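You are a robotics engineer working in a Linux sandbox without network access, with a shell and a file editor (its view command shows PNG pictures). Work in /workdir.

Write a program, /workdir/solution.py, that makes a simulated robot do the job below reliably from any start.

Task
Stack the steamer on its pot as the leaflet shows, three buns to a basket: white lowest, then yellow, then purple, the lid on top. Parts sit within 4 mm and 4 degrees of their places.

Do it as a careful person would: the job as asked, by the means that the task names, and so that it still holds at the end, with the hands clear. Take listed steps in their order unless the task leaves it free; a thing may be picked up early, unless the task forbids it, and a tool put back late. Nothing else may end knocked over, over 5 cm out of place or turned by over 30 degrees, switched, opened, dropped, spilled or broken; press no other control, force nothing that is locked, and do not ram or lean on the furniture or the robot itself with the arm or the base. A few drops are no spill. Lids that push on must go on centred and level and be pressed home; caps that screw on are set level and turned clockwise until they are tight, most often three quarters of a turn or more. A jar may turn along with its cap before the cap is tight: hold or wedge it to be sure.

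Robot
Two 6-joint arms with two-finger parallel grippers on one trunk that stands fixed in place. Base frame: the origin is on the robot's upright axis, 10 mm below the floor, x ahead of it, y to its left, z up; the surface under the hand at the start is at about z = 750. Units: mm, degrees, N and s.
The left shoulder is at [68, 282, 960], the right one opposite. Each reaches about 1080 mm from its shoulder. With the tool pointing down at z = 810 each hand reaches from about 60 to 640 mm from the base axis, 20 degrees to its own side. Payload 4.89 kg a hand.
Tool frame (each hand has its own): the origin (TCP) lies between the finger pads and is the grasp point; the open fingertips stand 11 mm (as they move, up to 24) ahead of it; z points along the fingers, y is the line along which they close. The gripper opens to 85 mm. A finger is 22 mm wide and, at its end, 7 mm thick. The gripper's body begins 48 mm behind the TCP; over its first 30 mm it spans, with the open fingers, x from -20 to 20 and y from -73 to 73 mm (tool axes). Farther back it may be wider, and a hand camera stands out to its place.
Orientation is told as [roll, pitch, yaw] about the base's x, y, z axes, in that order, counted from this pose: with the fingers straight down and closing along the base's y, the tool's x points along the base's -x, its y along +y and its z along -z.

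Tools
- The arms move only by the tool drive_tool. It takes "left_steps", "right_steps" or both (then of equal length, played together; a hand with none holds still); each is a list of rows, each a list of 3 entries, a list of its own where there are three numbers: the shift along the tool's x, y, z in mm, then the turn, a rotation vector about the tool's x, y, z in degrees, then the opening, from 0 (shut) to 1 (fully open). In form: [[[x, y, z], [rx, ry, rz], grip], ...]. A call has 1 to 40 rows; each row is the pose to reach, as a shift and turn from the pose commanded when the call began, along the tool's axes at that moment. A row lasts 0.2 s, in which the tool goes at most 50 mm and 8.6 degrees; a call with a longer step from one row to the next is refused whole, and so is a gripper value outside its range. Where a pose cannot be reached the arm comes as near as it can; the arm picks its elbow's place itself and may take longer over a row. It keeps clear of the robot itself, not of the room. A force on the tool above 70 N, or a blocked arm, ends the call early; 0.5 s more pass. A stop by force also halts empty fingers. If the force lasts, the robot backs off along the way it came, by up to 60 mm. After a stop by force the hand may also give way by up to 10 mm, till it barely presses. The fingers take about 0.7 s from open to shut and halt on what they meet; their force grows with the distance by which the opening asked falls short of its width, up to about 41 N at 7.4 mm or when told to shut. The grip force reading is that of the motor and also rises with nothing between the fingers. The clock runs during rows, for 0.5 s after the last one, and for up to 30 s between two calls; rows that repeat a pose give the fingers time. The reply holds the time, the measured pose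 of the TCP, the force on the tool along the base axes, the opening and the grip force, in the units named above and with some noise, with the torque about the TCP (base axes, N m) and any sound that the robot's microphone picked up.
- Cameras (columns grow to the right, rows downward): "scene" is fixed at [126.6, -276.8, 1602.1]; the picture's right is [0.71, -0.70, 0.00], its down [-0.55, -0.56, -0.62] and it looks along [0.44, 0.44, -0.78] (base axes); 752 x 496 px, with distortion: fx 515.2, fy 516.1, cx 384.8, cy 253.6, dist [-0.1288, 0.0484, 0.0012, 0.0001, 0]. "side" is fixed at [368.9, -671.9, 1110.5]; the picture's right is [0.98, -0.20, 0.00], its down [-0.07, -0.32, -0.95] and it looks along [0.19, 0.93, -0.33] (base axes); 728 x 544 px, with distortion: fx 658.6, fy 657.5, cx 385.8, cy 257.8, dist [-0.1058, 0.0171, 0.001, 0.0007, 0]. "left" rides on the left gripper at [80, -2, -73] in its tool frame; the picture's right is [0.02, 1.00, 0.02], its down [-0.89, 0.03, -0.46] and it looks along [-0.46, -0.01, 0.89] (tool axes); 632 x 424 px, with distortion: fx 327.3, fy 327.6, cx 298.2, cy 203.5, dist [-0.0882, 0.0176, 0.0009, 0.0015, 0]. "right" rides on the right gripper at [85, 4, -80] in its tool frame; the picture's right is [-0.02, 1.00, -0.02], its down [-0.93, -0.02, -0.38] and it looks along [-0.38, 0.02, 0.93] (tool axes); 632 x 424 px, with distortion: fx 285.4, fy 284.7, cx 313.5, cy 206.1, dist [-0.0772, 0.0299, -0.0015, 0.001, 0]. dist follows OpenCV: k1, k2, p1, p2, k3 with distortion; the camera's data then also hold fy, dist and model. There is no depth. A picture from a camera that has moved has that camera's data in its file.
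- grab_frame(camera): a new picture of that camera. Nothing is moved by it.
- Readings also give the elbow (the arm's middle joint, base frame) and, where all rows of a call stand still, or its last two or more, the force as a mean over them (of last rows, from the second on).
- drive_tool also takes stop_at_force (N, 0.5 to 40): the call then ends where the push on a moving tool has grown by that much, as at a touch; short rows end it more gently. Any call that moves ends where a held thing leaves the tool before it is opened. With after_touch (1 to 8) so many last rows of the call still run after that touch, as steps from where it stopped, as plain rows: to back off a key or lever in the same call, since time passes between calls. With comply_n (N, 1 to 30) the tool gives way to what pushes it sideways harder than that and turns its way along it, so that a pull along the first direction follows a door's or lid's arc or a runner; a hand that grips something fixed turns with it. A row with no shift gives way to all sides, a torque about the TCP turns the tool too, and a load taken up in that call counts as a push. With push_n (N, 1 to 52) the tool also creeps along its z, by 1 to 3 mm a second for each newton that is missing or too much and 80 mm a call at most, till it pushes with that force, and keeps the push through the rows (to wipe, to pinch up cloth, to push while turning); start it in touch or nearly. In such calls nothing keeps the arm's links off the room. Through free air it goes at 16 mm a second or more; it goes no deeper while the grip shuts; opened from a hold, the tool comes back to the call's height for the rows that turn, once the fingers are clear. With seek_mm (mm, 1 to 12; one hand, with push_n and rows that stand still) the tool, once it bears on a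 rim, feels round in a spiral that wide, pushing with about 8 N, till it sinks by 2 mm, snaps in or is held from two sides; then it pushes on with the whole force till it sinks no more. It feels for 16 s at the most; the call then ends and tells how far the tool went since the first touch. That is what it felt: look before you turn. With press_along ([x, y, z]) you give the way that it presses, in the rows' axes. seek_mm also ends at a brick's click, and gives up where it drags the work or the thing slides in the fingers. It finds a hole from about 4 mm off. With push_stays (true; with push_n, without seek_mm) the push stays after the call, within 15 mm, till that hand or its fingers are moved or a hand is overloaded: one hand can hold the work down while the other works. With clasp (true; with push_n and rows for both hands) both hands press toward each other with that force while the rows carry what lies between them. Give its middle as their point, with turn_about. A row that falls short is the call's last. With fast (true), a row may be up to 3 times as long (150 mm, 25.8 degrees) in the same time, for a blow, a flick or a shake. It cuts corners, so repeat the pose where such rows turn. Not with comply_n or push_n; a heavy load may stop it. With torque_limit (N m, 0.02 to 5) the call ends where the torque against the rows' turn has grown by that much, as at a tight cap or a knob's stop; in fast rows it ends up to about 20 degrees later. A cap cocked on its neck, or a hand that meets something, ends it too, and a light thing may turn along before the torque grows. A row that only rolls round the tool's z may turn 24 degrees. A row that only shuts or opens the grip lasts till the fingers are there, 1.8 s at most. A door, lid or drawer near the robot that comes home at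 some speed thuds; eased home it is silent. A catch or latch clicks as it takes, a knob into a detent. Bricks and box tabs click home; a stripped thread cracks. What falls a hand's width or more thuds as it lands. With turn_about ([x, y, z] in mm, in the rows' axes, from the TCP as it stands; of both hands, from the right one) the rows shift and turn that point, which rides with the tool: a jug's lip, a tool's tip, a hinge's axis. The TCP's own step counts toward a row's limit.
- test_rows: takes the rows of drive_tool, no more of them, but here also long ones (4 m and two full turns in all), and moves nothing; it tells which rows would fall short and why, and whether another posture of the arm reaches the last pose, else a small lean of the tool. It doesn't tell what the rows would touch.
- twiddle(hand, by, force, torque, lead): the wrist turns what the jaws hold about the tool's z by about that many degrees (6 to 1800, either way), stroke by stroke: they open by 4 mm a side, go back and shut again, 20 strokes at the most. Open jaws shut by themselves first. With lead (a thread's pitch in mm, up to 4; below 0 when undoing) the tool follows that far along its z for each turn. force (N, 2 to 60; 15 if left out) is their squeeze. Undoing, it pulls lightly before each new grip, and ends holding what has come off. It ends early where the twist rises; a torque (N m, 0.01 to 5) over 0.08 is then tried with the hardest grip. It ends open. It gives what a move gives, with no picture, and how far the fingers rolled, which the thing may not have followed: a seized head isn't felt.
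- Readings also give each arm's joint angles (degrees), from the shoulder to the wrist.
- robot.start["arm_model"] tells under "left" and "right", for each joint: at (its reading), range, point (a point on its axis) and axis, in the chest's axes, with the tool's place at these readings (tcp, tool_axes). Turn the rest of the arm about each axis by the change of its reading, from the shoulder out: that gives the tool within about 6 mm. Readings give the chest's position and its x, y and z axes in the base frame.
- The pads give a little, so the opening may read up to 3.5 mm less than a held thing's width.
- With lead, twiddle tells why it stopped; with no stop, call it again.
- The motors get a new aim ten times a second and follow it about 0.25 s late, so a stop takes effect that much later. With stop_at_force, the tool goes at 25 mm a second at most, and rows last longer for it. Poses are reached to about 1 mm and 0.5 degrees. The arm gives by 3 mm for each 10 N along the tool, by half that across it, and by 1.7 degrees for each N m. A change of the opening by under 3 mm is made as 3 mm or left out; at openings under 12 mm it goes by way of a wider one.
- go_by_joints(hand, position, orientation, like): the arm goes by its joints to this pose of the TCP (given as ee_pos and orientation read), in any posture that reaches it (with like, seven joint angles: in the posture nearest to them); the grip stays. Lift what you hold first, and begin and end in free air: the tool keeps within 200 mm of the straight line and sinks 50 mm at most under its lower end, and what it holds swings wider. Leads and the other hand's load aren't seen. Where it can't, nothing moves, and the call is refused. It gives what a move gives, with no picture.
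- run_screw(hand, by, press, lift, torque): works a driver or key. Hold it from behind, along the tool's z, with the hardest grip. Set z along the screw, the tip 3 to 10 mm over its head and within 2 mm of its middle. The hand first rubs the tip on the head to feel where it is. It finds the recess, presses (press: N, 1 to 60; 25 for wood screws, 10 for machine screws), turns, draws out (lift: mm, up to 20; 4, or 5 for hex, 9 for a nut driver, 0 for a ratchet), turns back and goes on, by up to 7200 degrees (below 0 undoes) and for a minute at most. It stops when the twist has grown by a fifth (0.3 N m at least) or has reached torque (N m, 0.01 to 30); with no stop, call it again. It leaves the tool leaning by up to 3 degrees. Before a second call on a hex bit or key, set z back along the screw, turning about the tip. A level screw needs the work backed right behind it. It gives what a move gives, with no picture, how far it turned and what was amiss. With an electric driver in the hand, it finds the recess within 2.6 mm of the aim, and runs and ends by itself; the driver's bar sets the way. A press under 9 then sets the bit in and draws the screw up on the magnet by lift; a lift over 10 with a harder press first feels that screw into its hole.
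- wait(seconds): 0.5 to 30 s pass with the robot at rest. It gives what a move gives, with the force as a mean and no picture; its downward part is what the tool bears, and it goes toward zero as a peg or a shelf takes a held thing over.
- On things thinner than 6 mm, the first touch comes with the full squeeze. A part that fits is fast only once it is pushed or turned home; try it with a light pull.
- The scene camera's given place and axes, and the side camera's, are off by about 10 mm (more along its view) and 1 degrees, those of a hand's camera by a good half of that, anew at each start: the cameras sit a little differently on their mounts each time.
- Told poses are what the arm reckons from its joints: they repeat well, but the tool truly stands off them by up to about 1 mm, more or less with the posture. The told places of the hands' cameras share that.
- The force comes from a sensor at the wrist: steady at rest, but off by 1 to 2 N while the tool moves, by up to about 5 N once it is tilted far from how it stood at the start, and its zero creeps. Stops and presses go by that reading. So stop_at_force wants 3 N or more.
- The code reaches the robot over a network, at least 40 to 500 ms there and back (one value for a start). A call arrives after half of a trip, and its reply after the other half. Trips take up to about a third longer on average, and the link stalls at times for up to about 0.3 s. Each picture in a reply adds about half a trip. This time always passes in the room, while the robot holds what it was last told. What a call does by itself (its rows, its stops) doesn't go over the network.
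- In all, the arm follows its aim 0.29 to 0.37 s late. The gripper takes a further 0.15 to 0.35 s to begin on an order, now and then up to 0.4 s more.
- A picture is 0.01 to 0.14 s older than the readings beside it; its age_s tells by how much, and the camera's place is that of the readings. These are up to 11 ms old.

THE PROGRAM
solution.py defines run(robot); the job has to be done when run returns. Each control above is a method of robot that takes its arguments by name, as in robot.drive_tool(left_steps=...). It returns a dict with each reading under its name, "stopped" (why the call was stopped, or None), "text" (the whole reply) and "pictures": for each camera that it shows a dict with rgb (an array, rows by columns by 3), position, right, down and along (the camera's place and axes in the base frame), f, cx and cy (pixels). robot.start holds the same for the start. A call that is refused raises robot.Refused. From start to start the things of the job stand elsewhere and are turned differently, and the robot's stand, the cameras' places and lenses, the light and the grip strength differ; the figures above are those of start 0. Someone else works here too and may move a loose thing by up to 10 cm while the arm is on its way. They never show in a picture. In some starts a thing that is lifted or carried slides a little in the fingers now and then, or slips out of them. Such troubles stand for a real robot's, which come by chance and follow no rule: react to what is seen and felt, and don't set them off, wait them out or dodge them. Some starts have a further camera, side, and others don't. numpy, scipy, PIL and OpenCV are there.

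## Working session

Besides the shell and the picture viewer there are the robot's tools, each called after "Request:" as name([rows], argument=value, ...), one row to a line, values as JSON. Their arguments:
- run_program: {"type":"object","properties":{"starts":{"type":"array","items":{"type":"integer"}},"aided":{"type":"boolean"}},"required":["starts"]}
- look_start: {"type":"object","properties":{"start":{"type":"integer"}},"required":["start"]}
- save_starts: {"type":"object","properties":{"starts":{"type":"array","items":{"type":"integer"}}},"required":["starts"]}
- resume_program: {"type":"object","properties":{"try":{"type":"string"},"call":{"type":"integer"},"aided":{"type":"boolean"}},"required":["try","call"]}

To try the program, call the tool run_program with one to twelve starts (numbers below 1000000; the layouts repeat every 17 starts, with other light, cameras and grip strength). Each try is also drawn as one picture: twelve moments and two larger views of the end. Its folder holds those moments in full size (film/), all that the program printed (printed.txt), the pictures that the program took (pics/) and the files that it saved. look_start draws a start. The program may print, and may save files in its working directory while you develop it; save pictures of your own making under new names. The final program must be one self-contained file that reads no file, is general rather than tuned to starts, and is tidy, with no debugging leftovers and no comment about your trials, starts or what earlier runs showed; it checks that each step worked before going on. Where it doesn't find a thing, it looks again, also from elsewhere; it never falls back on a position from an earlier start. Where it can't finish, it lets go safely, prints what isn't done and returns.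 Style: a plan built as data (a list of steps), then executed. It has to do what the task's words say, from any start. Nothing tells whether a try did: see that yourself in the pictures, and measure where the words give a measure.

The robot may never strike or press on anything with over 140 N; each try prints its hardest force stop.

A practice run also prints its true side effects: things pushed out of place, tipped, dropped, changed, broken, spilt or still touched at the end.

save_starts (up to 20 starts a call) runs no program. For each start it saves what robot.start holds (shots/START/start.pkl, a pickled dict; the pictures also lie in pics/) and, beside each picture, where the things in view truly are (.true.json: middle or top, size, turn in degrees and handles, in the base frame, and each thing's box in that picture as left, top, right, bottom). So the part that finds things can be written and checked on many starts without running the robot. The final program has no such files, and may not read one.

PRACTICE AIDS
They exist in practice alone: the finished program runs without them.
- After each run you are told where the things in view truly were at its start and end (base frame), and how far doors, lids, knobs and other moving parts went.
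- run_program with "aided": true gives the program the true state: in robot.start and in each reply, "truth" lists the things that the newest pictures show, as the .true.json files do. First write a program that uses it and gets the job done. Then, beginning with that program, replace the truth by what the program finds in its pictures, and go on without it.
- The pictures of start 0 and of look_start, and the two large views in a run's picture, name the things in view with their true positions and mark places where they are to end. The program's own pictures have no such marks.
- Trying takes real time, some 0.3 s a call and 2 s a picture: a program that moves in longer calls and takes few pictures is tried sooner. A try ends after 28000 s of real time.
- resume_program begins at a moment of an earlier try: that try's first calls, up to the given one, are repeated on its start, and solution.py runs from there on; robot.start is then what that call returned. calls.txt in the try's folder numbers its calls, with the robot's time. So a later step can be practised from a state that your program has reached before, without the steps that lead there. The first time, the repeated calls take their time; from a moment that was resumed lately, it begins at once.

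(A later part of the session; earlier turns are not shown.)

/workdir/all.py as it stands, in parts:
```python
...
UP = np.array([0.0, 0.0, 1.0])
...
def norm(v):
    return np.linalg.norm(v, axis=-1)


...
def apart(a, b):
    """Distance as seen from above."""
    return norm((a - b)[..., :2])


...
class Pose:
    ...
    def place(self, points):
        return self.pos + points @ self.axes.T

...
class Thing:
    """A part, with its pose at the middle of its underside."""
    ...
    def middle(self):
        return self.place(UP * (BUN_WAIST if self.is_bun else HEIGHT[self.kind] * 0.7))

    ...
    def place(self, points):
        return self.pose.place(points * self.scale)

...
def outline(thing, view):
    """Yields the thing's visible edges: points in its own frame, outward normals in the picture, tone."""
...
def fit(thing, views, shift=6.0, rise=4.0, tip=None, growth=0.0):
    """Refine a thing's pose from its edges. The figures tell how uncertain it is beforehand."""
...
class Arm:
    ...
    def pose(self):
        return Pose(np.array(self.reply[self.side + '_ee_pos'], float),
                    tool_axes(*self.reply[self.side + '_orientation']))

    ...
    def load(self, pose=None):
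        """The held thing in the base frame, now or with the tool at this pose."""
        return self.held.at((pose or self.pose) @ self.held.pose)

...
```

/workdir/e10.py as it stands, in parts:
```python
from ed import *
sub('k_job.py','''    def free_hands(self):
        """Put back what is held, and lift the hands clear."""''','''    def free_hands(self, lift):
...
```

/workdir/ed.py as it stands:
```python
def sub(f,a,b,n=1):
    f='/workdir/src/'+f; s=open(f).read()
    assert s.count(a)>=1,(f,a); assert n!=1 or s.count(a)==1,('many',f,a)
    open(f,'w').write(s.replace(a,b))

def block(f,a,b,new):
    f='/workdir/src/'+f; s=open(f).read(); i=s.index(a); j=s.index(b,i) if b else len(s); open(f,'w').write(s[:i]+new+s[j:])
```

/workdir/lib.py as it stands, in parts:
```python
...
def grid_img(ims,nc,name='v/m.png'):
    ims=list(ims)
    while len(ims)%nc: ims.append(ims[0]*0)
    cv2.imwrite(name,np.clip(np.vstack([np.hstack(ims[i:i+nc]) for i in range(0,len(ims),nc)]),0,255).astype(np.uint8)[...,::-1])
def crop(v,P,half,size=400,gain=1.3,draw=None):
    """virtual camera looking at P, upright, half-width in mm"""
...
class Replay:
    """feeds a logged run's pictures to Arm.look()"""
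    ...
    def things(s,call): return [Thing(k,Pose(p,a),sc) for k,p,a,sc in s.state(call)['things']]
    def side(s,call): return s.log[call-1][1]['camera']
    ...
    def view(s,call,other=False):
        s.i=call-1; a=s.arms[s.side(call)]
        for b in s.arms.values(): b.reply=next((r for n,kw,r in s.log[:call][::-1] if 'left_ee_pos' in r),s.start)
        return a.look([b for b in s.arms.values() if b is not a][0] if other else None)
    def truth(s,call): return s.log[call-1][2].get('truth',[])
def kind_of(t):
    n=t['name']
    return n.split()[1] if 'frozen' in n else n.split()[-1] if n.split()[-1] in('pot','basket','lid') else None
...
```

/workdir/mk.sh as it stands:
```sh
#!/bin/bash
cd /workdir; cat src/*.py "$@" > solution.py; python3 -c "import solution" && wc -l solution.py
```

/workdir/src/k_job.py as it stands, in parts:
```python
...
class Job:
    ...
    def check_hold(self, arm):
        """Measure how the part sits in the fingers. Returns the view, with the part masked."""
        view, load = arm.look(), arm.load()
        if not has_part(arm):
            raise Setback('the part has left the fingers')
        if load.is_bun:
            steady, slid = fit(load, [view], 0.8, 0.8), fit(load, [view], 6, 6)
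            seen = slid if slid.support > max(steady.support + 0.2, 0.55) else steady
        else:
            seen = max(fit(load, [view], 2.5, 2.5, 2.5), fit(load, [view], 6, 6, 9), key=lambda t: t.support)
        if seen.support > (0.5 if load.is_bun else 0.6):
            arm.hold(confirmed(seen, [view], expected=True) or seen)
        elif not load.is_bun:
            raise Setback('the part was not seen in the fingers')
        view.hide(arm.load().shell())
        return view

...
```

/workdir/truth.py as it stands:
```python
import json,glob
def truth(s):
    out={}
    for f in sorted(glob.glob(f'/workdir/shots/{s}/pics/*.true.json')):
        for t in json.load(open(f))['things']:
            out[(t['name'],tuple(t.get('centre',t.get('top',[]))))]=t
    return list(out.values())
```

```bash
cd /workdir && cat > t63.py <<'EOF'
from lib import *
import re
# collect all bun holds of aided runs
out=[]
for d in sorted(glob.glob('runs/0[12-3]*')):
    if not os.path.exists(d+'/states.pkl') or not os.path.exists(d+'/trace.txt'): continue
    if d[5:8] not in ('024','027','028','029','031','035','037'): continue
    R=Replay(d[5:])
    for l in open(d+'/trace.txt'):
        if ' hold ' in l and 'yaw' not in l and 'err' in l:
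            c=int(l.split()[0]); th=R.things(c-1)[-1]
            if not th.is_bun: continue
            v=R.view(c); a=R.arms[R.side(c)]; cen=th.place(UP*16)
            t=min([t for t in R.truth(c) if kind_of(t)==th.kind],key=lambda t:norm(cen-t['centre']))
            out.append((d[5:],c,th.kind,th.pose.pos,th.pose.axes,th.scale,a.pose.axes,np.array(t['centre']),t['tilt'],a.opening))
            st,sl=fit(th,[v],.8,.8),fit(th,[v],6,6)
            e=lambda x:((x.place(UP*16)-t['centre'])@a.pose.axes).round(1)
            took=sl.support>max(st.support+.2,.55)
            if took or norm(e(th))>3.3 or st.support<.5: print(d[5:],c,th.kind,R.side(c)[0],'prior',e(th),t['tilt'],'steady %.2f'%st.support,e(st),'slid %.2f'%sl.support,e(sl),took)
pickle.dump(out,open('holds.pkl','wb')); print(len(out))
R=Replay('037*'); ims=[]
for c in(172,268,211):
    th=R.things(c-1)[-1]; v=R.view(c); pts=lambda t:t.place(next(outline(t,v))[0])
    ims.append(crop(v,th.middle,55,400,1.0,[(pts(th),(0,0,255)),(pts(fit(th,[v],6,6)),(255,0,0))]))
grid_img(ims,3)
EOF
python3 t63.py
```

```text
024_start304 107 white r prior [ 2.   0.7 -4.1] 3 steady 0.56 [ 2.6  0.6 -3.5] slid 0.75 [ 1.1  0.4 -0.6] False
024_start308 127 white l prior [-0.   0.5  0.7] 2 steady 0.44 [-0.   0.2  0.6] slid 0.45 [-1.4 -1.8  2.5] False
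024_start311 625 purple r prior [ 0.4 -0.8 -1. ] 2 steady 0.44 [ 0.7 -0.6 -0.6] slid 0.47 [ 0.1 -0.2  0.3] False
024_start311 913 purple r prior [0.9 0.7 4.5] 6 steady 0.16 [0.2 0.6 3.7] slid 0.52 [ 0.1 -0.5  0.3] False
024_start311 1406 purple l prior [ 0.7  2.3 -0.5] 1 steady 0.49 [ 0.2  1.  -0.9] slid 0.63 [-1.5 -1.   0.3] False
027_start311 125 white r prior [-0.2 -0.5  1. ] 0 steady 0.48 [0.1 0.  1. ] slid 0.62 [-7.3  0.7 15. ] False
027_start311 291 purple r prior [0.  0.2 0.5] 0 steady 0.48 [0.6 0.6 0.4] slid 0.61 [ 2.   0.6 -1.8] False
027_start314 109 white l prior [-0.9 -0.6  0.1] 0 steady 0.36 [-1.  -0.5 -0.1] slid 0.36 [ 3.6 -1.6 -4.1] False
027_start315 295 purple r prior [ 0.6  0.4 -1.6] 0 steady 0.69 [ 0.7  0.1 -0.8] slid 0.93 [-0.9 -0.1  1.4] True
027_start316 341 purple r prior [-3.   1.5  0.2] 22 steady 0.76 [-2.5  1.4  0.4] slid 0.79 [-2.3  1.4  0.3] False
028_start325 292 white l prior [-0.2 -0.3 -0.1] 1 steady 0.31 [-0.4 -0.5 -0.3] slid 0.40 [ 1.2 -0.  -2.7] False
028_start325 497 yellow l prior [-0.2 -0.1 -3.5] 1 steady 0.76 [ 1.2  0.4 -1.9] slid 0.86 [ 0.6  0.5 -0.8] False
035_start411 231 white l prior [ 6.  -0.2 -8.8] 160 steady 0.67 [ 5.9 -0.2 -9.1] slid 0.79 [ 3.6 -0.8 -5. ] False
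035_start415 172 yellow r prior [ 0.3  1.1 -4.2] 1 steady 0.67 [ 1.4  0.6 -2.8] slid 0.90 [ 0.4  0.5 -0.8] True
035_start416 108 white r prior [ 0.7  1.2 -0.5] 0 steady 0.65 [1.1 0.6 0.2] slid 0.86 [0.  0.6 2.5] True
037_start5007 172 yellow r prior [ 1.7  0.1 -2.1] 0 steady 0.46 [ 1.8  0.1 -2.3] slid 0.67 [ 4.5  0.1 -6.8] True
037_start5007 268 yellow r prior [-0.1  1.4 -0.1] 1 steady 0.46 [-0.2  1.1 -0.2] slid 0.74 [ 3.2  0.6 -6.2] True
037_start5007 287 yellow r prior [-0.5  1.   1.5] 0 steady 0.44 [-1.   0.8  1.2] slid 0.67 [ 2.1  0.7 -4.3] True
037_start5007 306 yellow r prior [-0.4  0.   1.3] 1 steady 0.44 [-1.  -0.2  0.8] slid 0.65 [ 1.4  0.1 -3.4] True
376
```

View /workdir/v/m.png

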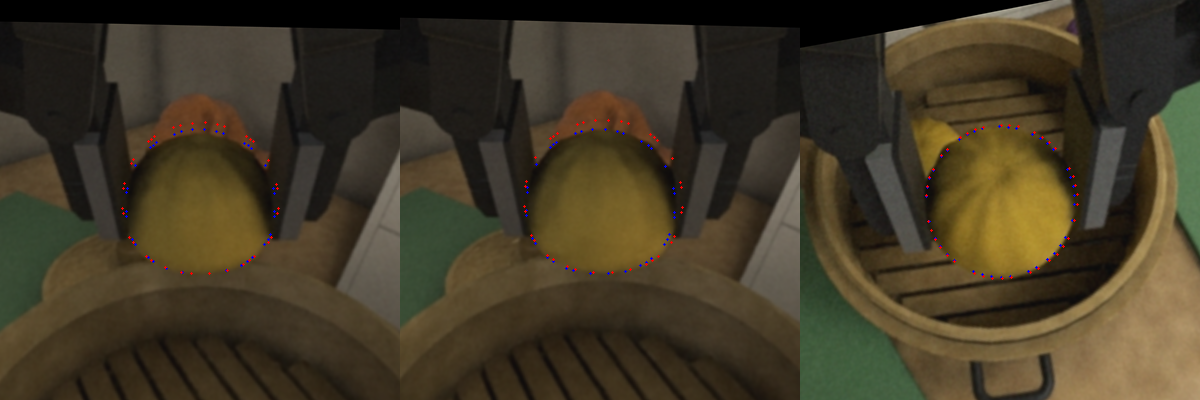

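```bash
cd /workdir && cat > t64.py <<'EOF'
from lib import *
H=pickle.load(open('holds.pkl','rb')); R=None; E=[]
for d,c,kind,pos,axes,sc,ax,cen,tilt,op in H:
    if tilt>10: continue
    if R is None or not R.dir.endswith(d): R=Replay(d)
    v=R.view(c); th=Thing(kind,Pose(pos,axes),sc)
    st,sl=fit(th,[v],.8,.8),fit(th,[v],6,6)
    ok=lambda t,s=.5:t if t.support>s else th
    took=sl.support>max(st.support+.2,.55)
    opts=[th,ok(sl if took else st),ok(st),ok(sl if took and sl.middle[2]<th.middle[2] else st),ok(fit(th,[v],.8,2.)),ok(fit(th,[v],.5,1.5)),ok(fit(th,[v],.3,1.))]
    E.append([apart(t.place(UP*16),cen) for t in opts])
E=np.array(E); print('prior now steady down .8/2 .5/1.5 .3/1'); print(np.sqrt((E**2).mean(0))); print(np.percentile(E,[95,99,100],axis=0))
EOF
python3 t64.py
```

```text
prior now steady down .8/2 .5/1.5 .3/1
[0.9  0.99 0.88 0.88 0.87 0.86 0.87]
[[1.66 1.64 1.52 1.52 1.5  1.54 1.56]
 [2.26 2.42 2.14 2.14 2.16 2.15 2.27]
 [2.49 6.55 2.39 2.39 2.39 2.49 2.49]]
```

```bash
cd /workdir && cat > e12.py <<'EOF'
from ed import *
sub('k_job.py','''            steady, slid = fit(load, [view], 0.8, 0.8), fit(load, [view], 6, 6)
            seen = slid if slid.support > max(steady.support + 0.2, 0.55) else steady
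''','''            seen = fit(load, [view], 0.8, 2.0)
''')
EOF
python3 e12.py && ./mk.sh && python3 lint.py solution.py && cp solution.py final_v3.py && python3 -c "print([(n,n%17) for n in range(6010,6020)])"
```

```text
1623 solution.py
undefined set()
unused {'__matmul__', '__init__', '__str__'}
long []
[(6010, 9), (6011, 10), (6012, 11), (6013, 12), (6014, 13), (6015, 14), (6016, 15), (6017, 16), (6018, 0), (6019, 1)]
```

Request:
run_program(starts=[6010,6011,6012,6013,6014,6015,6016,6017,6018,6019])

```text
start 6010: the program ran to its end; ended at 908 s after 438 calls; force stops 0; side effects: none; picture: runs/038_start6010/film.png
truly, at the start (base frame, mm): steamer pot middle [773.0, 93.0, 780.0], turned -117.0 degrees; bamboo steamer basket middle [908.0, 448.0, 780.0], turned 87.0 degrees; frozen white bun middle [725.0, -94.0, 766.0], turned 121.0 degrees; frozen white bun middle [705.0, -185.0, 766.0], turned -152.0 degrees; frozen white bun middle [827.0, -187.0, 766.0], turned 6.0 degrees; bamboo steamer basket middle [719.0, 496.0, 777.0], turned 134.0 degrees; frozen yellow bun middle [685.0, -270.0, 766.0], turned -88.0 degrees; frozen yellow bun middle [653.0, -87.0, 766.0], turned 50.0 degrees; frozen yellow bun middle [840.0, -309.0, 758.0], turned -176.0 degrees; bamboo steamer basket middle [774.0, 284.0, 780.0], turned -14.0 degrees; frozen purple bun middle [598.0, -252.0, 766.0], turned -9.0 degrees; frozen purple bun middle [637.0, -140.0, 766.0], turned 120.0 degrees; frozen purple bun middle [890.0, -92.0, 758.0], turned -174.0 degrees; bamboo steamer lid middle [939.0, 271.0, 778.0], turned 12.0 degrees; tea towel middle [740.0, -430.0, 767.0], its own corners [[729.0, -350.0, 744.0], [672.0, -414.0, 754.0], [780.0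, -496.0, 766.0], [728.0, -482.0, 812.0]], 15% lying open; green bun board middle [724.0, -172.0, 747.0], turned -104.0 degrees
truly, at the end (base frame, mm): steamer pot middle [773.0, 93.0, 780.0], turned -117.0 degrees; bamboo steamer basket middle [774.0, 92.0, 889.0], turned 62.0 degrees; frozen white bun middle [802.0, 111.0, 839.0], turned 138.0 degrees; frozen white bun middle [743.0, 108.0, 839.0], turned 121.0 degrees; frozen white bun middle [775.0, 59.0, 839.0], turned -51.0 degrees; bamboo steamer basket middle [773.0, 93.0, 939.0], turned 63.0 degrees; frozen yellow bun middle [742.0, 108.0, 889.0], turned 126.0 degrees; frozen yellow bun middle [803.0, 111.0, 889.0], turned 68.0 degrees; frozen yellow bun middle [775.0, 58.0, 889.0], turned 55.0 degrees; bamboo steamer basket middle [773.0, 93.0, 839.0], turned -117.0 degrees; frozen purple bun middle [774.0, 60.0, 939.0], turned -50.0 degrees; frozen purple bun middle [742.0, 109.0, 939.0], turned -162.0 degrees; frozen purple bun middle [801.0, 112.0, 939.0], turned -156.0 degrees; bamboo steamer lid middle [774.0, 92.0, 987.0], turned 9.0 degrees; green bun board middle [724.0, -172.0, 747.0], turned -104.0 degrees; bun steamer leaflet middle [1034.0, -106.0, 876.0], turned -105.0 degrees
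yellow bun in basket 2: the right hand was stopped: stopped in row 8 (right hand): the held thing left the tool; the commanded pose is now the measured one
The steamer is stacked.

start 6011: the program ran to its end; ended at 721 s after 342 calls; force stops 0; side effects: none; picture: runs/038_start6011/film.png
truly, at the start (base frame, mm): steamer pot middle [636.0, 125.0, 786.0], turned -90.0 degrees; bamboo steamer basket middle [773.0, 541.0, 785.0], turned -148.0 degrees; frozen white bun middle [438.0, -48.0, 763.0], turned -82.0 degrees; frozen white bun middle [740.0, -68.0, 771.0], turned -92.0 degrees; frozen white bun middle [522.0, -154.0, 771.0], turned 23.0 degrees; bamboo steamer basket middle [509.0, 542.0, 783.0], turned 105.0 degrees; frozen yellow bun middle [507.0, -101.0, 771.0], turned -63.0 degrees; frozen yellow bun middle [682.0, -223.0, 771.0], turned -1.0 degrees; frozen yellow bun middle [612.0, -167.0, 771.0], turned -115.0 degrees; bamboo steamer basket middle [799.0, 329.0, 785.0], turned -15.0 degrees; frozen purple bun middle [662.0, -17.0, 771.0], turned -10.0 degrees; frozen purple bun middle [503.0, -249.0, 768.0], turned -161.0 degrees; frozen purple bun middle [711.0, -139.0, 771.0], turned 72.0 degrees; bamboo steamer lid middle [607.0, 336.0, 783.0], turned -122.0 degrees; tea towel middle [661.0, -361.0, 771.0], its own corners [[640.0, -283.0, 747.0], [592.0, -354.0, 758.0], [709.0, -422.0, 769.0], [657.0, -415.0, 815.0]], 15% lying open; green bun board middle [620.0, -117.0, 751.0], turned -97.0 degrees
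truly, at the end (base frame, mm): steamer pot middle [636.0, 125.0, 786.0], turned -90.0 degrees; bamboo steamer basket middle [635.0, 126.0, 953.0], turned -91.0 degrees; frozen white bun middle [654.0, 157.0, 848.0], turned 129.0 degrees; frozen white bun middle [654.0, 94.0, 848.0], turned -47.0 degrees; frozen white bun middle [600.0, 126.0, 848.0], turned -51.0 degrees; bamboo steamer basket middle [636.0, 125.0, 901.0], turned 89.0 degrees; frozen yellow bun middle [654.0, 156.0, 901.0], turned 163.0 degrees; frozen yellow bun middle [654.0, 93.0, 901.0], turned 119.0 degrees; frozen yellow bun middle [600.0, 125.0, 901.0], turned -130.0 degrees; bamboo steamer basket middle [636.0, 126.0, 848.0], turned -89.0 degrees; frozen purple bun middle [653.0, 158.0, 953.0], turned -114.0 degrees; frozen purple bun middle [652.0, 96.0, 953.0], turned -83.0 degrees; frozen purple bun middle [598.0, 126.0, 953.0], turned 58.0 degrees; bamboo steamer lid middle [635.0, 124.0, 1004.0], turned -109.0 degrees; bun steamer leaflet middle [911.0, -2.0, 879.0], turned -97.0 degrees; green bun board middle [621.0, -118.0, 751.0], turned -97.0 degrees
The steamer is stacked.

start 6012: the program ran to its end; ended at 950 s after 409 calls; force stops 0; side effects: none; picture: runs/038_start6012/film.png
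truly, at the start (base frame, mm): steamer pot middle [611.0, 294.0, 767.0], turned -96.0 degrees; bamboo steamer basket middle [550.0, 458.0, 767.0], turned 118.0 degrees; frozen white bun middle [516.0, 81.0, 746.0], turned -137.0 degrees; frozen white bun middle [741.0, -49.0, 755.0], turned -75.0 degrees; frozen white bun middle [790.0, 45.0, 755.0], turned -4.0 degrees; bamboo steamer basket middle [450.0, 660.0, 766.0], turned 105.0 degrees; frozen yellow bun middle [663.0, -7.0, 755.0], turned 167.0 degrees; frozen yellow bun middle [664.0, 171.0, 755.0], turned -157.0 degrees; frozen yellow bun middle [596.0, -11.0, 755.0], turned 51.0 degrees; bamboo steamer basket middle [712.0, 479.0, 767.0], turned 136.0 degrees; frozen purple bun middle [578.0, -67.0, 755.0], turned 28.0 degrees; frozen purple bun middle [701.0, 127.0, 755.0], turned 168.0 degrees; frozen purple bun middle [761.0, 106.0, 755.0], turned 128.0 degrees; bamboo steamer lid middle [727.0, 662.0, 765.0], turned -104.0 degrees; tea towel middle [759.0, -179.0, 756.0], its own corners [[724.0, -107.0, 732.0], [690.0, -185.0, 743.0], [819.0, -229.0, 754.0], [766.0, -233.0, 800.0]], 15% lying open; green basket board middle [630.0, 578.0, 735.0], turned -87.0 degrees
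truly, at the end (base frame, mm): steamer pot middle [611.0, 294.0, 767.0], turned -96.0 degrees; bamboo steamer basket middle [611.0, 294.0, 824.0], turned 84.0 degrees; frozen white bun middle [630.0, 322.0, 824.0], turned -113.0 degrees; frozen white bun middle [625.0, 264.0, 824.0], turned 130.0 degrees; frozen white bun middle [578.0, 298.0, 824.0], turned -40.0 degrees; bamboo steamer basket middle [612.0, 294.0, 920.0], turned 84.0 degrees; frozen yellow bun middle [578.0, 297.0, 872.0], turned -168.0 degrees; frozen yellow bun middle [631.0, 321.0, 872.0], turned 164.0 degrees; frozen yellow bun middle [625.0, 263.0, 872.0], turned -136.0 degrees; bamboo steamer basket middle [612.0, 294.0, 872.0], turned 85.0 degrees; frozen purple bun middle [579.0, 297.0, 920.0], turned 52.0 degrees; frozen purple bun middle [631.0, 322.0, 920.0], turned -168.0 degrees; frozen purple bun middle [626.0, 265.0, 920.0], turned -117.0 degrees; bamboo steamer lid middle [611.0, 294.0, 966.0], turned -132.0 degrees; tea towel middle [759.0, -179.0, 756.0], its own corners [[724.0, -107.0, 732.0], [690.0, -185.0, 743.0], [819.0, -229.0, 754.0], [766.0, -233.0, 800.0]], 15% lying open; green bun board middle [671.0, 53.0, 736.0], turned -86.0 degrees
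yellow bun in basket 2: the fingers closed to 0 mm
lid on tier 4: the left hand was stopped: stopped in row 5 (left hand): the held thing left the tool; the commanded pose is now the measured one
The steamer is stacked.

start 6013: the program ran to its end; ended at 942 s after 470 calls; force stops 0; side effects: none; picture: runs/038_start6013/film.png
truly, at the start (base frame, mm): steamer pot middle [607.0, 204.0, 767.0], turned -82.0 degrees; bamboo steamer basket middle [692.0, 606.0, 766.0], turned 116.0 degrees; frozen white bun middle [538.0, 95.0, 751.0], turned 178.0 degrees; frozen white bun middle [589.0, 27.0, 753.0], turned 54.0 degrees; frozen white bun middle [694.0, -49.0, 753.0], turned -12.0 degrees; bamboo steamer basket middle [551.0, 381.0, 766.0], turned -100.0 degrees; frozen yellow bun middle [670.0, -97.0, 753.0], turned -60.0 degrees; frozen yellow bun middle [513.0, -149.0, 753.0], turned -94.0 degrees; frozen yellow bun middle [736.0, -145.0, 753.0], turned 1.0 degrees; bamboo steamer basket middle [749.0, 414.0, 766.0], turned -10.0 degrees; frozen purple bun middle [486.0, -26.0, 753.0], turned -121.0 degrees; frozen purple bun middle [586.0, -44.0, 753.0], turned -9.0 degrees; frozen purple bun middle [726.0, 45.0, 753.0], turned 85.0 degrees; bamboo steamer lid middle [516.0, 589.0, 764.0], turned -78.0 degrees; green bun board middle [610.0, -47.0, 735.0], turned -92.0 degrees; green basket board middle [639.0, 493.0, 735.0], turned -80.0 degrees
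truly, at the end (base frame, mm): steamer pot middle [607.0, 204.0, 767.0], turned -82.0 degrees; bamboo steamer basket middle [607.0, 203.0, 922.0], turned 99.0 degrees; frozen white bun middle [620.0, 235.0, 824.0], turned -111.0 degrees; frozen white bun middle [575.0, 199.0, 824.0], turned 33.0 degrees; frozen white bun middle [629.0, 178.0, 824.0], turned 87.0 degrees; bamboo steamer basket middle [608.0, 204.0, 824.0], turned -82.0 degrees; frozen yellow bun middle [620.0, 234.0, 873.0], turned -5.0 degrees; frozen yellow bun middle [574.0, 198.0, 873.0], turned -101.0 degrees; frozen yellow bun middle [628.0, 177.0, 873.0], turned 103.0 degrees; bamboo steamer basket middle [608.0, 203.0, 873.0], turned -81.0 degrees; frozen purple bun middle [574.0, 199.0, 922.0], turned -83.0 degrees; frozen purple bun middle [628.0, 178.0, 922.0], turned 113.0 degrees; frozen purple bun middle [619.0, 235.0, 922.0], turned 123.0 degrees; bamboo steamer lid middle [608.0, 203.0, 969.0], turned -81.0 degrees; green bun board middle [610.0, -47.0, 735.0], turned -92.0 degrees; bun steamer leaflet middle [887.0, 80.0, 863.0], turned -91.0 degrees
purple bun in basket 3: the left hand was stopped: stopped in row 6 (left hand): the held thing left the tool; the commanded pose is now the measured one
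The steamer is stacked.

start 6014: the program ran to its end; ended at 893 s after 456 calls; force stops 0; side effects: none; picture: runs/038_start6014/film.png
truly, at the start (base frame, mm): steamer pot middle [616.0, 99.0, 779.0], turned -105.0 degrees; bamboo steamer basket middle [619.0, 283.0, 777.0], turned 148.0 degrees; frozen white bun middle [636.0, -141.0, 763.0], turned -6.0 degrees; frozen white bun middle [702.0, -263.0, 763.0], turned -111.0 degrees; frozen white bun middle [526.0, -240.0, 763.0], turned 137.0 degrees; bamboo steamer basket middle [639.0, 489.0, 777.0], turned 10.0 degrees; frozen yellow bun middle [524.0, -126.0, 763.0], turned 25.0 degrees; frozen yellow bun middle [695.0, -44.0, 763.0], turned 98.0 degrees; frozen yellow bun middle [609.0, -207.0, 763.0], turned -19.0 degrees; bamboo steamer basket middle [801.0, 275.0, 777.0], turned -30.0 degrees; frozen purple bun middle [608.0, -22.0, 763.0], turned 51.0 degrees; frozen purple bun middle [545.0, -30.0, 763.0], turned 102.0 degrees; frozen purple bun middle [691.0, -176.0, 763.0], turned -12.0 degrees; bamboo steamer lid middle [835.0, 463.0, 775.0], turned -100.0 degrees; green bun board middle [619.0, -144.0, 743.0], turned -100.0 degrees; tea towel middle [645.0, -390.0, 764.0], its own corners [[629.0, -311.0, 740.0], [577.0, -379.0, 751.0], [690.0, -454.0, 762.0], [638.0, -444.0, 808.0]], 15% lying open
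truly, at the end (base frame, mm): steamer pot middle [616.0, 99.0, 779.0], turned -105.0 degrees; bamboo steamer basket middle [618.0, 98.0, 840.0], turned 75.0 degrees; frozen white bun middle [644.0, 124.0, 840.0], turned 129.0 degrees; frozen white bun middle [628.0, 63.0, 840.0], turned -6.0 degrees; frozen white bun middle [583.0, 108.0, 840.0], turned 62.0 degrees; bamboo steamer basket middle [617.0, 98.0, 945.0], turned -105.0 degrees; frozen yellow bun middle [581.0, 106.0, 893.0], turned -4.0 degrees; frozen yellow bun middle [643.0, 123.0, 893.0], turned -55.0 degrees; frozen yellow bun middle [627.0, 62.0, 893.0], turned 71.0 degrees; bamboo steamer basket middle [617.0, 97.0, 893.0], turned -105.0 degrees; frozen purple bun middle [643.0, 123.0, 945.0], turned 5.0 degrees; frozen purple bun middle [582.0, 108.0, 945.0], turned -78.0 degrees; frozen purple bun middle [627.0, 63.0, 945.0], turned 79.0 degrees; bamboo steamer lid middle [617.0, 98.0, 996.0], turned -122.0 degrees; green bun board middle [619.0, -144.0, 743.0], turned -100.0 degrees; bun steamer leaflet middle [917.0, -49.0, 872.0], turned -101.0 degrees
basket on tier 3: the left hand was stopped: stopped in row 6 (left hand): the held thing left the tool; the commanded pose is now the measured one
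lid on tier 4: the left hand was stopped: stopped in row 6 (left hand): the held thing left the tool; the commanded pose is now the measured one
The steamer is stacked.

start 6015: the program ran to its end; ended at 812 s after 376 calls; force stops 0; side effects: none; picture: runs/038_start6015/film.png
truly, at the start (base frame, mm): steamer pot middle [727.0, 154.0, 776.0], turned -83.0 degrees; bamboo steamer basket middle [636.0, 562.0, 775.0], turned 25.0 degrees; frozen white bun middle [733.0, -174.0, 761.0], turned 62.0 degrees; frozen white bun middle [808.0, -70.0, 761.0], turned 92.0 degrees; frozen white bun middle [670.0, -152.0, 761.0], turned -109.0 degrees; bamboo steamer basket middle [894.0, 627.0, 775.0], turned 23.0 degrees; frozen yellow bun middle [669.0, -95.0, 761.0], turned 54.0 degrees; frozen yellow bun middle [734.0, -106.0, 761.0], turned 8.0 degrees; frozen yellow bun middle [869.0, -182.0, 761.0], turned -141.0 degrees; bamboo steamer basket middle [888.0, 356.0, 775.0], turned -25.0 degrees; frozen purple bun middle [745.0, 15.0, 761.0], turned -130.0 degrees; frozen purple bun middle [692.0, -41.0, 761.0], turned -39.0 degrees; frozen purple bun middle [894.0, 37.0, 753.0], turned -126.0 degrees; bamboo steamer lid middle [694.0, 380.0, 773.0], turned -114.0 degrees; green bun board middle [759.0, -89.0, 740.0], turned -90.0 degrees; tea towel middle [802.0, -322.0, 761.0], its own corners [[778.0, -245.0, 737.0], [732.0, -318.0, 748.0], [853.0, -381.0, 759.0], [800.0, -376.0, 805.0]], 15% lying open
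truly, at the end (base frame, mm): steamer pot middle [727.0, 154.0, 776.0], turned -83.0 degrees; bamboo steamer basket middle [727.0, 154.0, 893.0], turned -83.0 degrees; frozen white bun middle [749.0, 125.0, 839.0], turned -142.0 degrees; frozen white bun middle [743.0, 188.0, 839.0], turned -111.0 degrees; frozen white bun middle [691.0, 150.0, 839.0], turned -177.0 degrees; bamboo steamer basket middle [727.0, 154.0, 946.0], turned 97.0 degrees; frozen yellow bun middle [742.0, 188.0, 893.0], turned -91.0 degrees; frozen yellow bun middle [691.0, 150.0, 893.0], turned -34.0 degrees; frozen yellow bun middle [749.0, 125.0, 893.0], turned -105.0 degrees; bamboo steamer basket middle [727.0, 154.0, 839.0], turned -83.0 degrees; frozen purple bun middle [690.0, 150.0, 946.0], turned -72.0 degrees; frozen purple bun middle [749.0, 124.0, 946.0], turned -167.0 degrees; frozen purple bun middle [741.0, 187.0, 946.0], turned -104.0 degrees; bamboo steamer lid middle [727.0, 153.0, 998.0], turned -83.0 degrees; green bun board middle [759.0, -89.0, 740.0], turned -90.0 degrees; bun steamer leaflet middle [1036.0, 48.0, 869.0], turned -94.0 degrees
The steamer is stacked.

start 6016: the program ran to its end; ended at 684 s after 340 calls; force stops 0; side effects: none; picture: runs/038_start6016/film.png
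truly, at the start (base frame, mm): steamer pot middle [762.0, 76.0, 782.0], turned -119.0 degrees; bamboo steamer basket middle [902.0, 418.0, 781.0], turned 1.0 degrees; frozen white bun middle [632.0, -124.0, 766.0], turned 1.0 degrees; frozen white bun middle [700.0, -63.0, 766.0], turned 108.0 degrees; frozen white bun middle [751.0, -215.0, 766.0], turned 64.0 degrees; bamboo steamer basket middle [1060.0, 354.0, 781.0], turned 10.0 degrees; frozen yellow bun middle [567.0, -59.0, 766.0], turned 3.0 degrees; frozen yellow bun middle [773.0, -69.0, 766.0], turned 60.0 degrees; frozen yellow bun middle [703.0, -255.0, 766.0], turned -148.0 degrees; bamboo steamer basket middle [984.0, 190.0, 781.0], turned -149.0 degrees; frozen purple bun middle [722.0, -120.0, 766.0], turned 100.0 degrees; frozen purple bun middle [616.0, -43.0, 766.0], turned -28.0 degrees; frozen purple bun middle [646.0, -241.0, 766.0], turned 113.0 degrees; bamboo steamer lid middle [821.0, 261.0, 779.0], turned -113.0 degrees; tea towel middle [585.0, -381.0, 766.0], its own corners [[603.0, -303.0, 742.0], [527.0, -342.0, 753.0], [599.0, -458.0, 764.0], [556.0, -427.0, 810.0]], 15% lying open; green bun board middle [661.0, -136.0, 746.0], turned -121.0 degrees
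truly, at the end (base frame, mm): steamer pot middle [762.0, 76.0, 782.0], turned -119.0 degrees; bamboo steamer basket middle [762.0, 77.0, 898.0], turned 60.0 degrees; frozen white bun middle [731.0, 94.0, 845.0], turned -47.0 degrees; frozen white bun middle [795.0, 95.0, 845.0], turned 63.0 degrees; frozen white bun middle [763.0, 39.0, 845.0], turned 155.0 degrees; bamboo steamer basket middle [762.0, 77.0, 952.0], turned 61.0 degrees; frozen yellow bun middle [730.0, 95.0, 898.0], turned -56.0 degrees; frozen yellow bun middle [794.0, 96.0, 898.0], turned 45.0 degrees; frozen yellow bun middle [763.0, 39.0, 898.0], turned -58.0 degrees; bamboo steamer basket middle [763.0, 75.0, 845.0], turned -119.0 degrees; frozen purple bun middle [763.0, 39.0, 952.0], turned -34.0 degrees; frozen purple bun middle [795.0, 96.0, 952.0], turned -27.0 degrees; frozen purple bun middle [730.0, 95.0, 952.0], turned -7.0 degrees; bamboo steamer lid middle [763.0, 75.0, 1004.0], turned -118.0 degrees; bun steamer leaflet middle [974.0, -181.0, 874.0], turned -125.0 degrees; green bun board middle [661.0, -136.0, 746.0], turned -121.0 degrees
The steamer is stacked.

start 6017: the program ran to its end; ended at 775 s after 386 calls; force stops 0; side effects: none; picture: runs/038_start6017/film.png
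truly, at the start (base frame, mm): steamer pot middle [676.0, 65.0, 785.0], turned -91.0 degrees; bamboo steamer basket middle [660.0, 241.0, 784.0], turned 87.0 degrees; frozen white bun middle [625.0, -81.0, 769.0], turned 173.0 degrees; frozen white bun middle [714.0, -285.0, 769.0], turned 73.0 degrees; frozen white bun middle [716.0, -93.0, 769.0], turned 12.0 degrees; bamboo steamer basket middle [707.0, 423.0, 784.0], turned -22.0 degrees; frozen yellow bun middle [529.0, -161.0, 761.0], turned -136.0 degrees; frozen yellow bun middle [582.0, -255.0, 769.0], turned -83.0 degrees; frozen yellow bun middle [642.0, -184.0, 769.0], turned -10.0 degrees; bamboo steamer basket middle [849.0, 221.0, 784.0], turned -33.0 degrees; frozen purple bun middle [734.0, -196.0, 769.0], turned -26.0 degrees; frozen purple bun middle [641.0, -254.0, 769.0], turned 40.0 degrees; frozen purple bun middle [807.0, -103.0, 769.0], turned -39.0 degrees; bamboo steamer lid middle [889.0, 398.0, 782.0], turned -103.0 degrees; tea towel middle [674.0, -443.0, 768.0], its own corners [[660.0, -364.0, 745.0], [605.0, -430.0, 755.0], [716.0, -509.0, 767.0], [664.0, -497.0, 813.0]], 15% lying open; green basket board middle [783.0, 329.0, 748.0], turned -103.0 degrees
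truly, at the end (base frame, mm): steamer pot middle [676.0, 65.0, 785.0], turned -91.0 degrees; bamboo steamer basket middle [677.0, 64.0, 850.0], turned 90.0 degrees; frozen white bun middle [696.0, 31.0, 850.0], turned -83.0 degrees; frozen white bun middle [639.0, 65.0, 850.0], turned 72.0 degrees; frozen white bun middle [698.0, 97.0, 850.0], turned 46.0 degrees; bamboo steamer basket middle [677.0, 64.0, 961.0], turned -91.0 degrees; frozen yellow bun middle [639.0, 66.0, 906.0], turned -152.0 degrees; frozen yellow bun middle [695.0, 30.0, 906.0], turned 18.0 degrees; frozen yellow bun middle [696.0, 97.0, 906.0], turned -141.0 degrees; bamboo steamer basket middle [677.0, 64.0, 906.0], turned -90.0 degrees; frozen purple bun middle [639.0, 66.0, 961.0], turned -25.0 degrees; frozen purple bun middle [696.0, 31.0, 961.0], turned 159.0 degrees; frozen purple bun middle [696.0, 98.0, 961.0], turned 6.0 degrees; bamboo steamer lid middle [676.0, 64.0, 1015.0], turned -127.0 degrees; bun steamer leaflet middle [957.0, -109.0, 877.0], turned -103.0 degrees; green bun board middle [672.0, -186.0, 748.0], turned -100.0 degrees
white bun in basket 1: the fingers closed to 0 mm
The steamer is stacked.

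start 6018: the program ran to its end; ended at 707 s after 350 calls; force stops 0; side effects: none; picture: runs/038_start6018/film.png
truly, at the start (base frame, mm): steamer pot middle [571.0, 146.0, 787.0], turned -108.0 degrees; bamboo steamer basket middle [743.0, 553.0, 787.0], turned 101.0 degrees; frozen white bun middle [602.0, -69.0, 772.0], turned -79.0 degrees; frozen white bun middle [609.0, -171.0, 772.0], turned -3.0 degrees; frozen white bun middle [582.0, 22.0, 772.0], turned 179.0 degrees; bamboo steamer basket middle [485.0, 524.0, 786.0], turned -159.0 degrees; frozen yellow bun middle [485.0, -64.0, 768.0], turned -52.0 degrees; frozen yellow bun middle [701.0, -79.0, 772.0], turned 97.0 degrees; frozen yellow bun middle [695.0, -176.0, 772.0], turned -27.0 degrees; bamboo steamer basket middle [734.0, 367.0, 787.0], turned 15.0 degrees; frozen purple bun middle [483.0, -202.0, 765.0], turned -72.0 degrees; frozen purple bun middle [529.0, 18.0, 772.0], turned 35.0 degrees; frozen purple bun middle [711.0, 20.0, 772.0], turned -91.0 degrees; bamboo steamer lid middle [554.0, 364.0, 785.0], turned -143.0 degrees; tea towel middle [664.0, -332.0, 774.0], its own corners [[639.0, -256.0, 751.0], [594.0, -329.0, 761.0], [715.0, -391.0, 773.0], [662.0, -386.0, 819.0]], 15% lying open; green bun board middle [619.0, -78.0, 754.0], turned -97.0 degrees
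truly, at the end (base frame, mm): steamer pot middle [571.0, 146.0, 787.0], turned -108.0 degrees; bamboo steamer basket middle [571.0, 145.0, 943.0], turned 72.0 degrees; frozen white bun middle [540.0, 156.0, 845.0], turned -126.0 degrees; frozen white bun middle [579.0, 112.0, 845.0], turned 69.0 degrees; frozen white bun middle [598.0, 169.0, 845.0], turned 67.0 degrees; bamboo steamer basket middle [572.0, 145.0, 894.0], turned -108.0 degrees; frozen yellow bun middle [596.0, 168.0, 894.0], turned 7.0 degrees; frozen yellow bun middle [540.0, 156.0, 894.0], turned 63.0 degrees; frozen yellow bun middle [577.0, 112.0, 894.0], turned 59.0 degrees; bamboo steamer basket middle [572.0, 145.0, 845.0], turned 72.0 degrees; frozen purple bun middle [577.0, 113.0, 943.0], turned -15.0 degrees; frozen purple bun middle [596.0, 168.0, 943.0], turned 47.0 degrees; frozen purple bun middle [538.0, 157.0, 943.0], turned -84.0 degrees; bamboo steamer lid middle [570.0, 145.0, 990.0], turned -145.0 degrees; bun steamer leaflet middle [864.0, 22.0, 883.0], turned -92.0 degrees; green bun board middle [619.0, -78.0, 754.0], turned -97.0 degrees
The steamer is stacked.

start 6019: the program ran to its end; ended at 672 s after 334 calls; force stops 0; side effects: none; picture: runs/038_start6019/film.png
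truly, at the start (base frame, mm): steamer pot middle [668.0, 146.0, 775.0], turned -96.0 degrees; bamboo steamer basket middle [823.0, 314.0, 774.0], turned 15.0 degrees; frozen white bun middle [566.0, -158.0, 761.0], turned -10.0 degrees; frozen white bun middle [663.0, -49.0, 761.0], turned -51.0 degrees; frozen white bun middle [799.0, -90.0, 761.0], turned 135.0 degrees; bamboo steamer basket middle [682.0, 525.0, 774.0], turned -13.0 degrees; frozen yellow bun middle [648.0, -198.0, 761.0], turned 129.0 degrees; frozen yellow bun middle [683.0, 2.0, 761.0], turned 30.0 degrees; frozen yellow bun middle [798.0, 5.0, 761.0], turned 145.0 degrees; bamboo steamer basket middle [865.0, 503.0, 774.0], turned 125.0 degrees; frozen purple bun middle [550.0, -41.0, 761.0], turned 108.0 degrees; frozen purple bun middle [606.0, 44.0, 761.0], turned -144.0 degrees; frozen purple bun middle [780.0, -173.0, 761.0], turned 156.0 degrees; bamboo steamer lid middle [641.0, 353.0, 772.0], turned -156.0 degrees; green basket board middle [759.0, 416.0, 741.0], turned -102.0 degrees; green bun board middle [672.0, -90.0, 741.0], turned -95.0 degrees
truly, at the end (base frame, mm): steamer pot middle [668.0, 146.0, 775.0], turned -96.0 degrees; bamboo steamer basket middle [668.0, 146.0, 834.0], turned 85.0 degrees; frozen white bun middle [682.0, 115.0, 834.0], turned 44.0 degrees; frozen white bun middle [689.0, 175.0, 834.0], turned -103.0 degrees; frozen white bun middle [634.0, 150.0, 834.0], turned 24.0 degrees; bamboo steamer basket middle [667.0, 145.0, 885.0], turned -96.0 degrees; frozen yellow bun middle [681.0, 114.0, 885.0], turned -57.0 degrees; frozen yellow bun middle [687.0, 173.0, 885.0], turned 53.0 degrees; frozen yellow bun middle [632.0, 150.0, 885.0], turned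 -161.0 degrees; bamboo steamer basket middle [668.0, 145.0, 935.0], turned 84.0 degrees; frozen purple bun middle [634.0, 149.0, 935.0], turned 162.0 degrees; frozen purple bun middle [689.0, 173.0, 935.0], turned -119.0 degrees; frozen purple bun middle [682.0, 114.0, 935.0], turned -135.0 degrees; bamboo steamer lid middle [668.0, 145.0, 983.0], turned -150.0 degrees; bun steamer leaflet middle [967.0, 13.0, 870.0], turned -99.0 degrees; green bun board middle [672.0, -90.0, 741.0], turned -95.0 degrees
The steamer is stacked.
```

```bash
cd /workdir && cmp solution.py final_v3.py && echo same && wc -l solution.py && python3 -c "import ast;ast.parse(open('solution.py').read());print('parses')" && cat meas.py && python3 meas.py <<'EOF'
6010|773 93 -117|773 93 839 -117 774 92 889 62 773 93 939 63|802 111 743 108 775 59 742 108 803 111 775 58 774 60 742 109 801 112|774 92 987
6011|636 125 -90|636 126 848 -89 636 125 901 89 635 126 953 -91|654 157 654 94 600 126 654 156 654 93 600 125 653 158 652 96 598 126|635 124 1004
6012|611 294 -96|611 294 824 84 612 294 872 85 612 294 920 84|630 322 625 264 578 298 578 297 631 321 625 263 579 297 631 322 626 265|611 294 966
6013|607 204 -82|608 204 824 -82 608 203 873 -81 607 203 922 99|620 235 575 199 629 178 620 234 574 198 628 177 574 199 628 178 619 235|608 203 969
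6014|616 99 -105|618 98 840 75 617 97 893 -105 617 98 945 -105|644 124 628 63 583 108 581 106 643 123 627 62 643 123 582 108 627 63|617 98 996
6015|727 154 -83|727 154 839 -83 727 154 893 -83 727 154 946 97|749 125 743 188 691 150 742 188 691 150 749 125 690 150 749 124 741 187|727 153 998
6016|762 76 -119|763 75 845 -119 762 77 898 60 762 77 952 61|731 94 795 95 763 39 730 95 794 96 763 39 763 39 795 96 730 95|763 75 1004
6017|676 65 -91|677 64 850 90 677 64 906 -90 677 64 961 -91|696 31 639 65 698 97 639 66 695 30 696 97 639 66 696 31 696 98|676 64 1015
6018|571 146 -108|572 145 845 72 572 145 894 -108 571 145 943 72|540 156 579 112 598 169 596 168 540 156 577 112 577 113 596 168 538 157|570 145 990
6019|668 146 -96|668 146 834 85 667 145 885 -96 668 145 935 84|682 115 689 175 634 150 681 114 687 173 632 150 634 149 689 173 682 114|668 145 983
EOF
```

```text
same
1623 solution.py
parses
import numpy as np,sys
# pot x y yaw | baskets low..high x y z yaw | buns low..high x y | lid x y z
def show(D):
    for l in D.strip().split('\n'):
        n,p,b,u,d=[np.array(s.split(),float) for s in l.split('|')]; b=b.reshape(3,4); u=u.reshape(3,3,2); s=(b[2,2]-b[0,2])/104
        sl=lambda c,y:np.array([c+36*s*np.array([np.cos(a),np.sin(a)]) for a in np.radians(y+np.array([30,150,270]))])
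        dy=(b[:,3]-p[2]+90)%180-90
        e=lambda q,S:np.linalg.norm(S-q,axis=1).min()
        print(int(n[0]),'basket',np.linalg.norm(b[:,:2]-p[:2],axis=1).max().round(1),'deg',abs(dy).max(),'lid',np.linalg.norm(d[:2]-p[:2]).round(1),'dz',round(d[2]-b[2,2]-50*s,1),
          'bun/pot',round(max(e(q,sl(p[:2],p[2])) for q in u.reshape(-1,2)),1),'bun/basket',round(max(e(q,sl(b[k,:2],p[2]+dy[k])) for k in range(3) for q in u[k]),1))
if __name__=='__main__': show(sys.stdin.read())
6010 basket 1.4 deg 1.0 lid 1.4 dz -0.1 bun/pot 1.8 bun/basket 1.8
6011 basket 1.4 deg 1.0 lid 1.4 dz 0.5 bun/pot 3.3 bun/basket 1.9
6012 basket 1.0 deg 1.0 lid 0.0 dz -0.2 bun/pot 2.0 bun/basket 1.4
6013 basket 1.4 deg 1.0 lid 1.4 dz -0.1 bun/pot 1.6 bun/basket 1.4
6014 basket 2.2 deg 0.0 lid 1.4 dz 0.5 bun/pot 2.7 bun/basket 1.0
6015 basket 0.0 deg 0.0 lid 1.0 dz 0.6 bun/pot 1.5 bun/basket 1.5
6016 basket 1.4 deg 1.0 lid 1.4 dz 0.6 bun/pot 1.6 bun/basket 1.4
6017 basket 1.4 deg 1.0 lid 1.0 dz 0.6 bun/pot 2.4 bun/basket 2.0
6018 basket 1.4 deg 0.0 lid 1.4 dz -0.1 bun/pot 1.8 bun/basket 2.1
6019 basket 1.4 deg 1.0 lid 1.0 dz -0.6 bun/pot 2.0 bun/basket 1.4
```

```bash
cd /workdir && grep -nE "open\(|truth|pickle|imwrite|imread|np\.save|np\.load|os\.|sys\.|TODO|DEBUG|debug|trial|earlier run" solution.py; echo "--"; grep -nE "^(import|from) " solution.py; echo "--"; sed -n 1,30p solution.py; echo ...; tail -60 solution.py
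```

```text
889:                rows.append([step.pos.tolist(), turn.tolist(), self.asked_opening / FULL_OPENING])
--
7:import copy
8:import functools
9:import itertools
10:import math
11:from collections import Counter
12:from dataclasses import dataclass, field, replace
14:import cv2
15:import numpy as np
16:from scipy.ndimage import maximum_filter
17:from scipy.optimize import least_squares
18:from scipy.spatial import cKDTree
19:from scipy.spatial.distance import cdist
20:from scipy.spatial.transform import Rotation
--
"""Stack a bamboo steamer on its pot: three baskets with three buns each, then the lid.

The hand cameras are first calibrated on the table top. Every part is then found by fitting
its known shape to pictures, and each step of PLAN is repeated until pictures confirm it.
Lengths are in mm and angles in degrees, in the robot's base frame.
"""
import copy
import functools
import itertools
import math
from collections import Counter
from dataclasses import dataclass, field, replace

import cv2
import numpy as np
from scipy.ndimage import maximum_filter
from scipy.optimize import least_squares
from scipy.spatial import cKDTree
from scipy.spatial.distance import cdist
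from scipy.spatial.transform import Rotation


@dataclass(frozen=True)
class Step:
    """Put a part of this kind on this tier; a bun goes to the slot at this angle."""
    kind: str
    tier: int
    slot: float = 0.0

    def __str__(self):
...
    def free_hands(self, lift):
        """Put back what is held, and lift the hands clear, by this much at most."""
        for arm in self.arms.values():
            if has_part(arm):
                self.lay_aside(arm, self.origin @ arm.held.pose.inverse())
            arm.held = None
            arm.grip(min(arm.opening + 8, FULL_OPENING))
            arm.move(arm.pose.raised(np.clip(self.table + 330 - arm.pose.pos[2], 0, lift)), pace=0.5)


def has_part(arm):
    return arm.held is not None and arm.opening > 0.5 * HANDLING[arm.held.kind].width


def misturn(thing, target):
    return wrap(heading(thing.pose.axes[:, 0]) - heading(target.pose.axes[:, 0]), PERIOD[thing.kind])


def has_moved(thing, target):
    return apart(thing.middle, target.middle) > 6


def lies_level(thing, target):
    return thing.tilt < 1.8 and abs(thing.middle[2] - target.middle[2]) < 4.0


def is_seated(thing, target):
    """Whether a basket or lid has gone home. If it is level but far off, the whole stack was moved."""
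    in_line = thing.kind == 'lid' or abs(misturn(thing, target)) < 2.5
    return lies_level(thing, target) and (in_line or has_moved(thing, target))


def fills_slot(bun, target, tolerance):
    return apart(bun.middle, target.middle) < tolerance and abs(bun.middle[2] - target.middle[2]) < 5.0


def seating(arm, goal):
    """The tool pose that sets the held thing level on the goal."""
    level = arm.load()
    if not level.is_bun:
        level = level.upright()
        level = level.turned(spin(-UP * misturn(level, level.at(goal))))
    return Pose(goal.pos, level.pose.axes) @ arm.held.pose.inverse()


def run(robot):
    job, tries = Job(robot), Counter()
    while job.todo and tries[job.todo[0]] < ATTEMPTS:
        step = job.todo[0]
        tries[step] += 1
        try:
            job.advance()
        except Exception as trouble:
            print(f'{step}: {trouble}')
            job.unsure = True
    try:
        job.free_hands(HEADROOM)
    except Exception as trouble:
        print(f'clearing the hands: {trouble}')
    print('Not done: ' + ', '.join(map(str, job.todo)) if job.todo else 'The steamer is stacked.')
```

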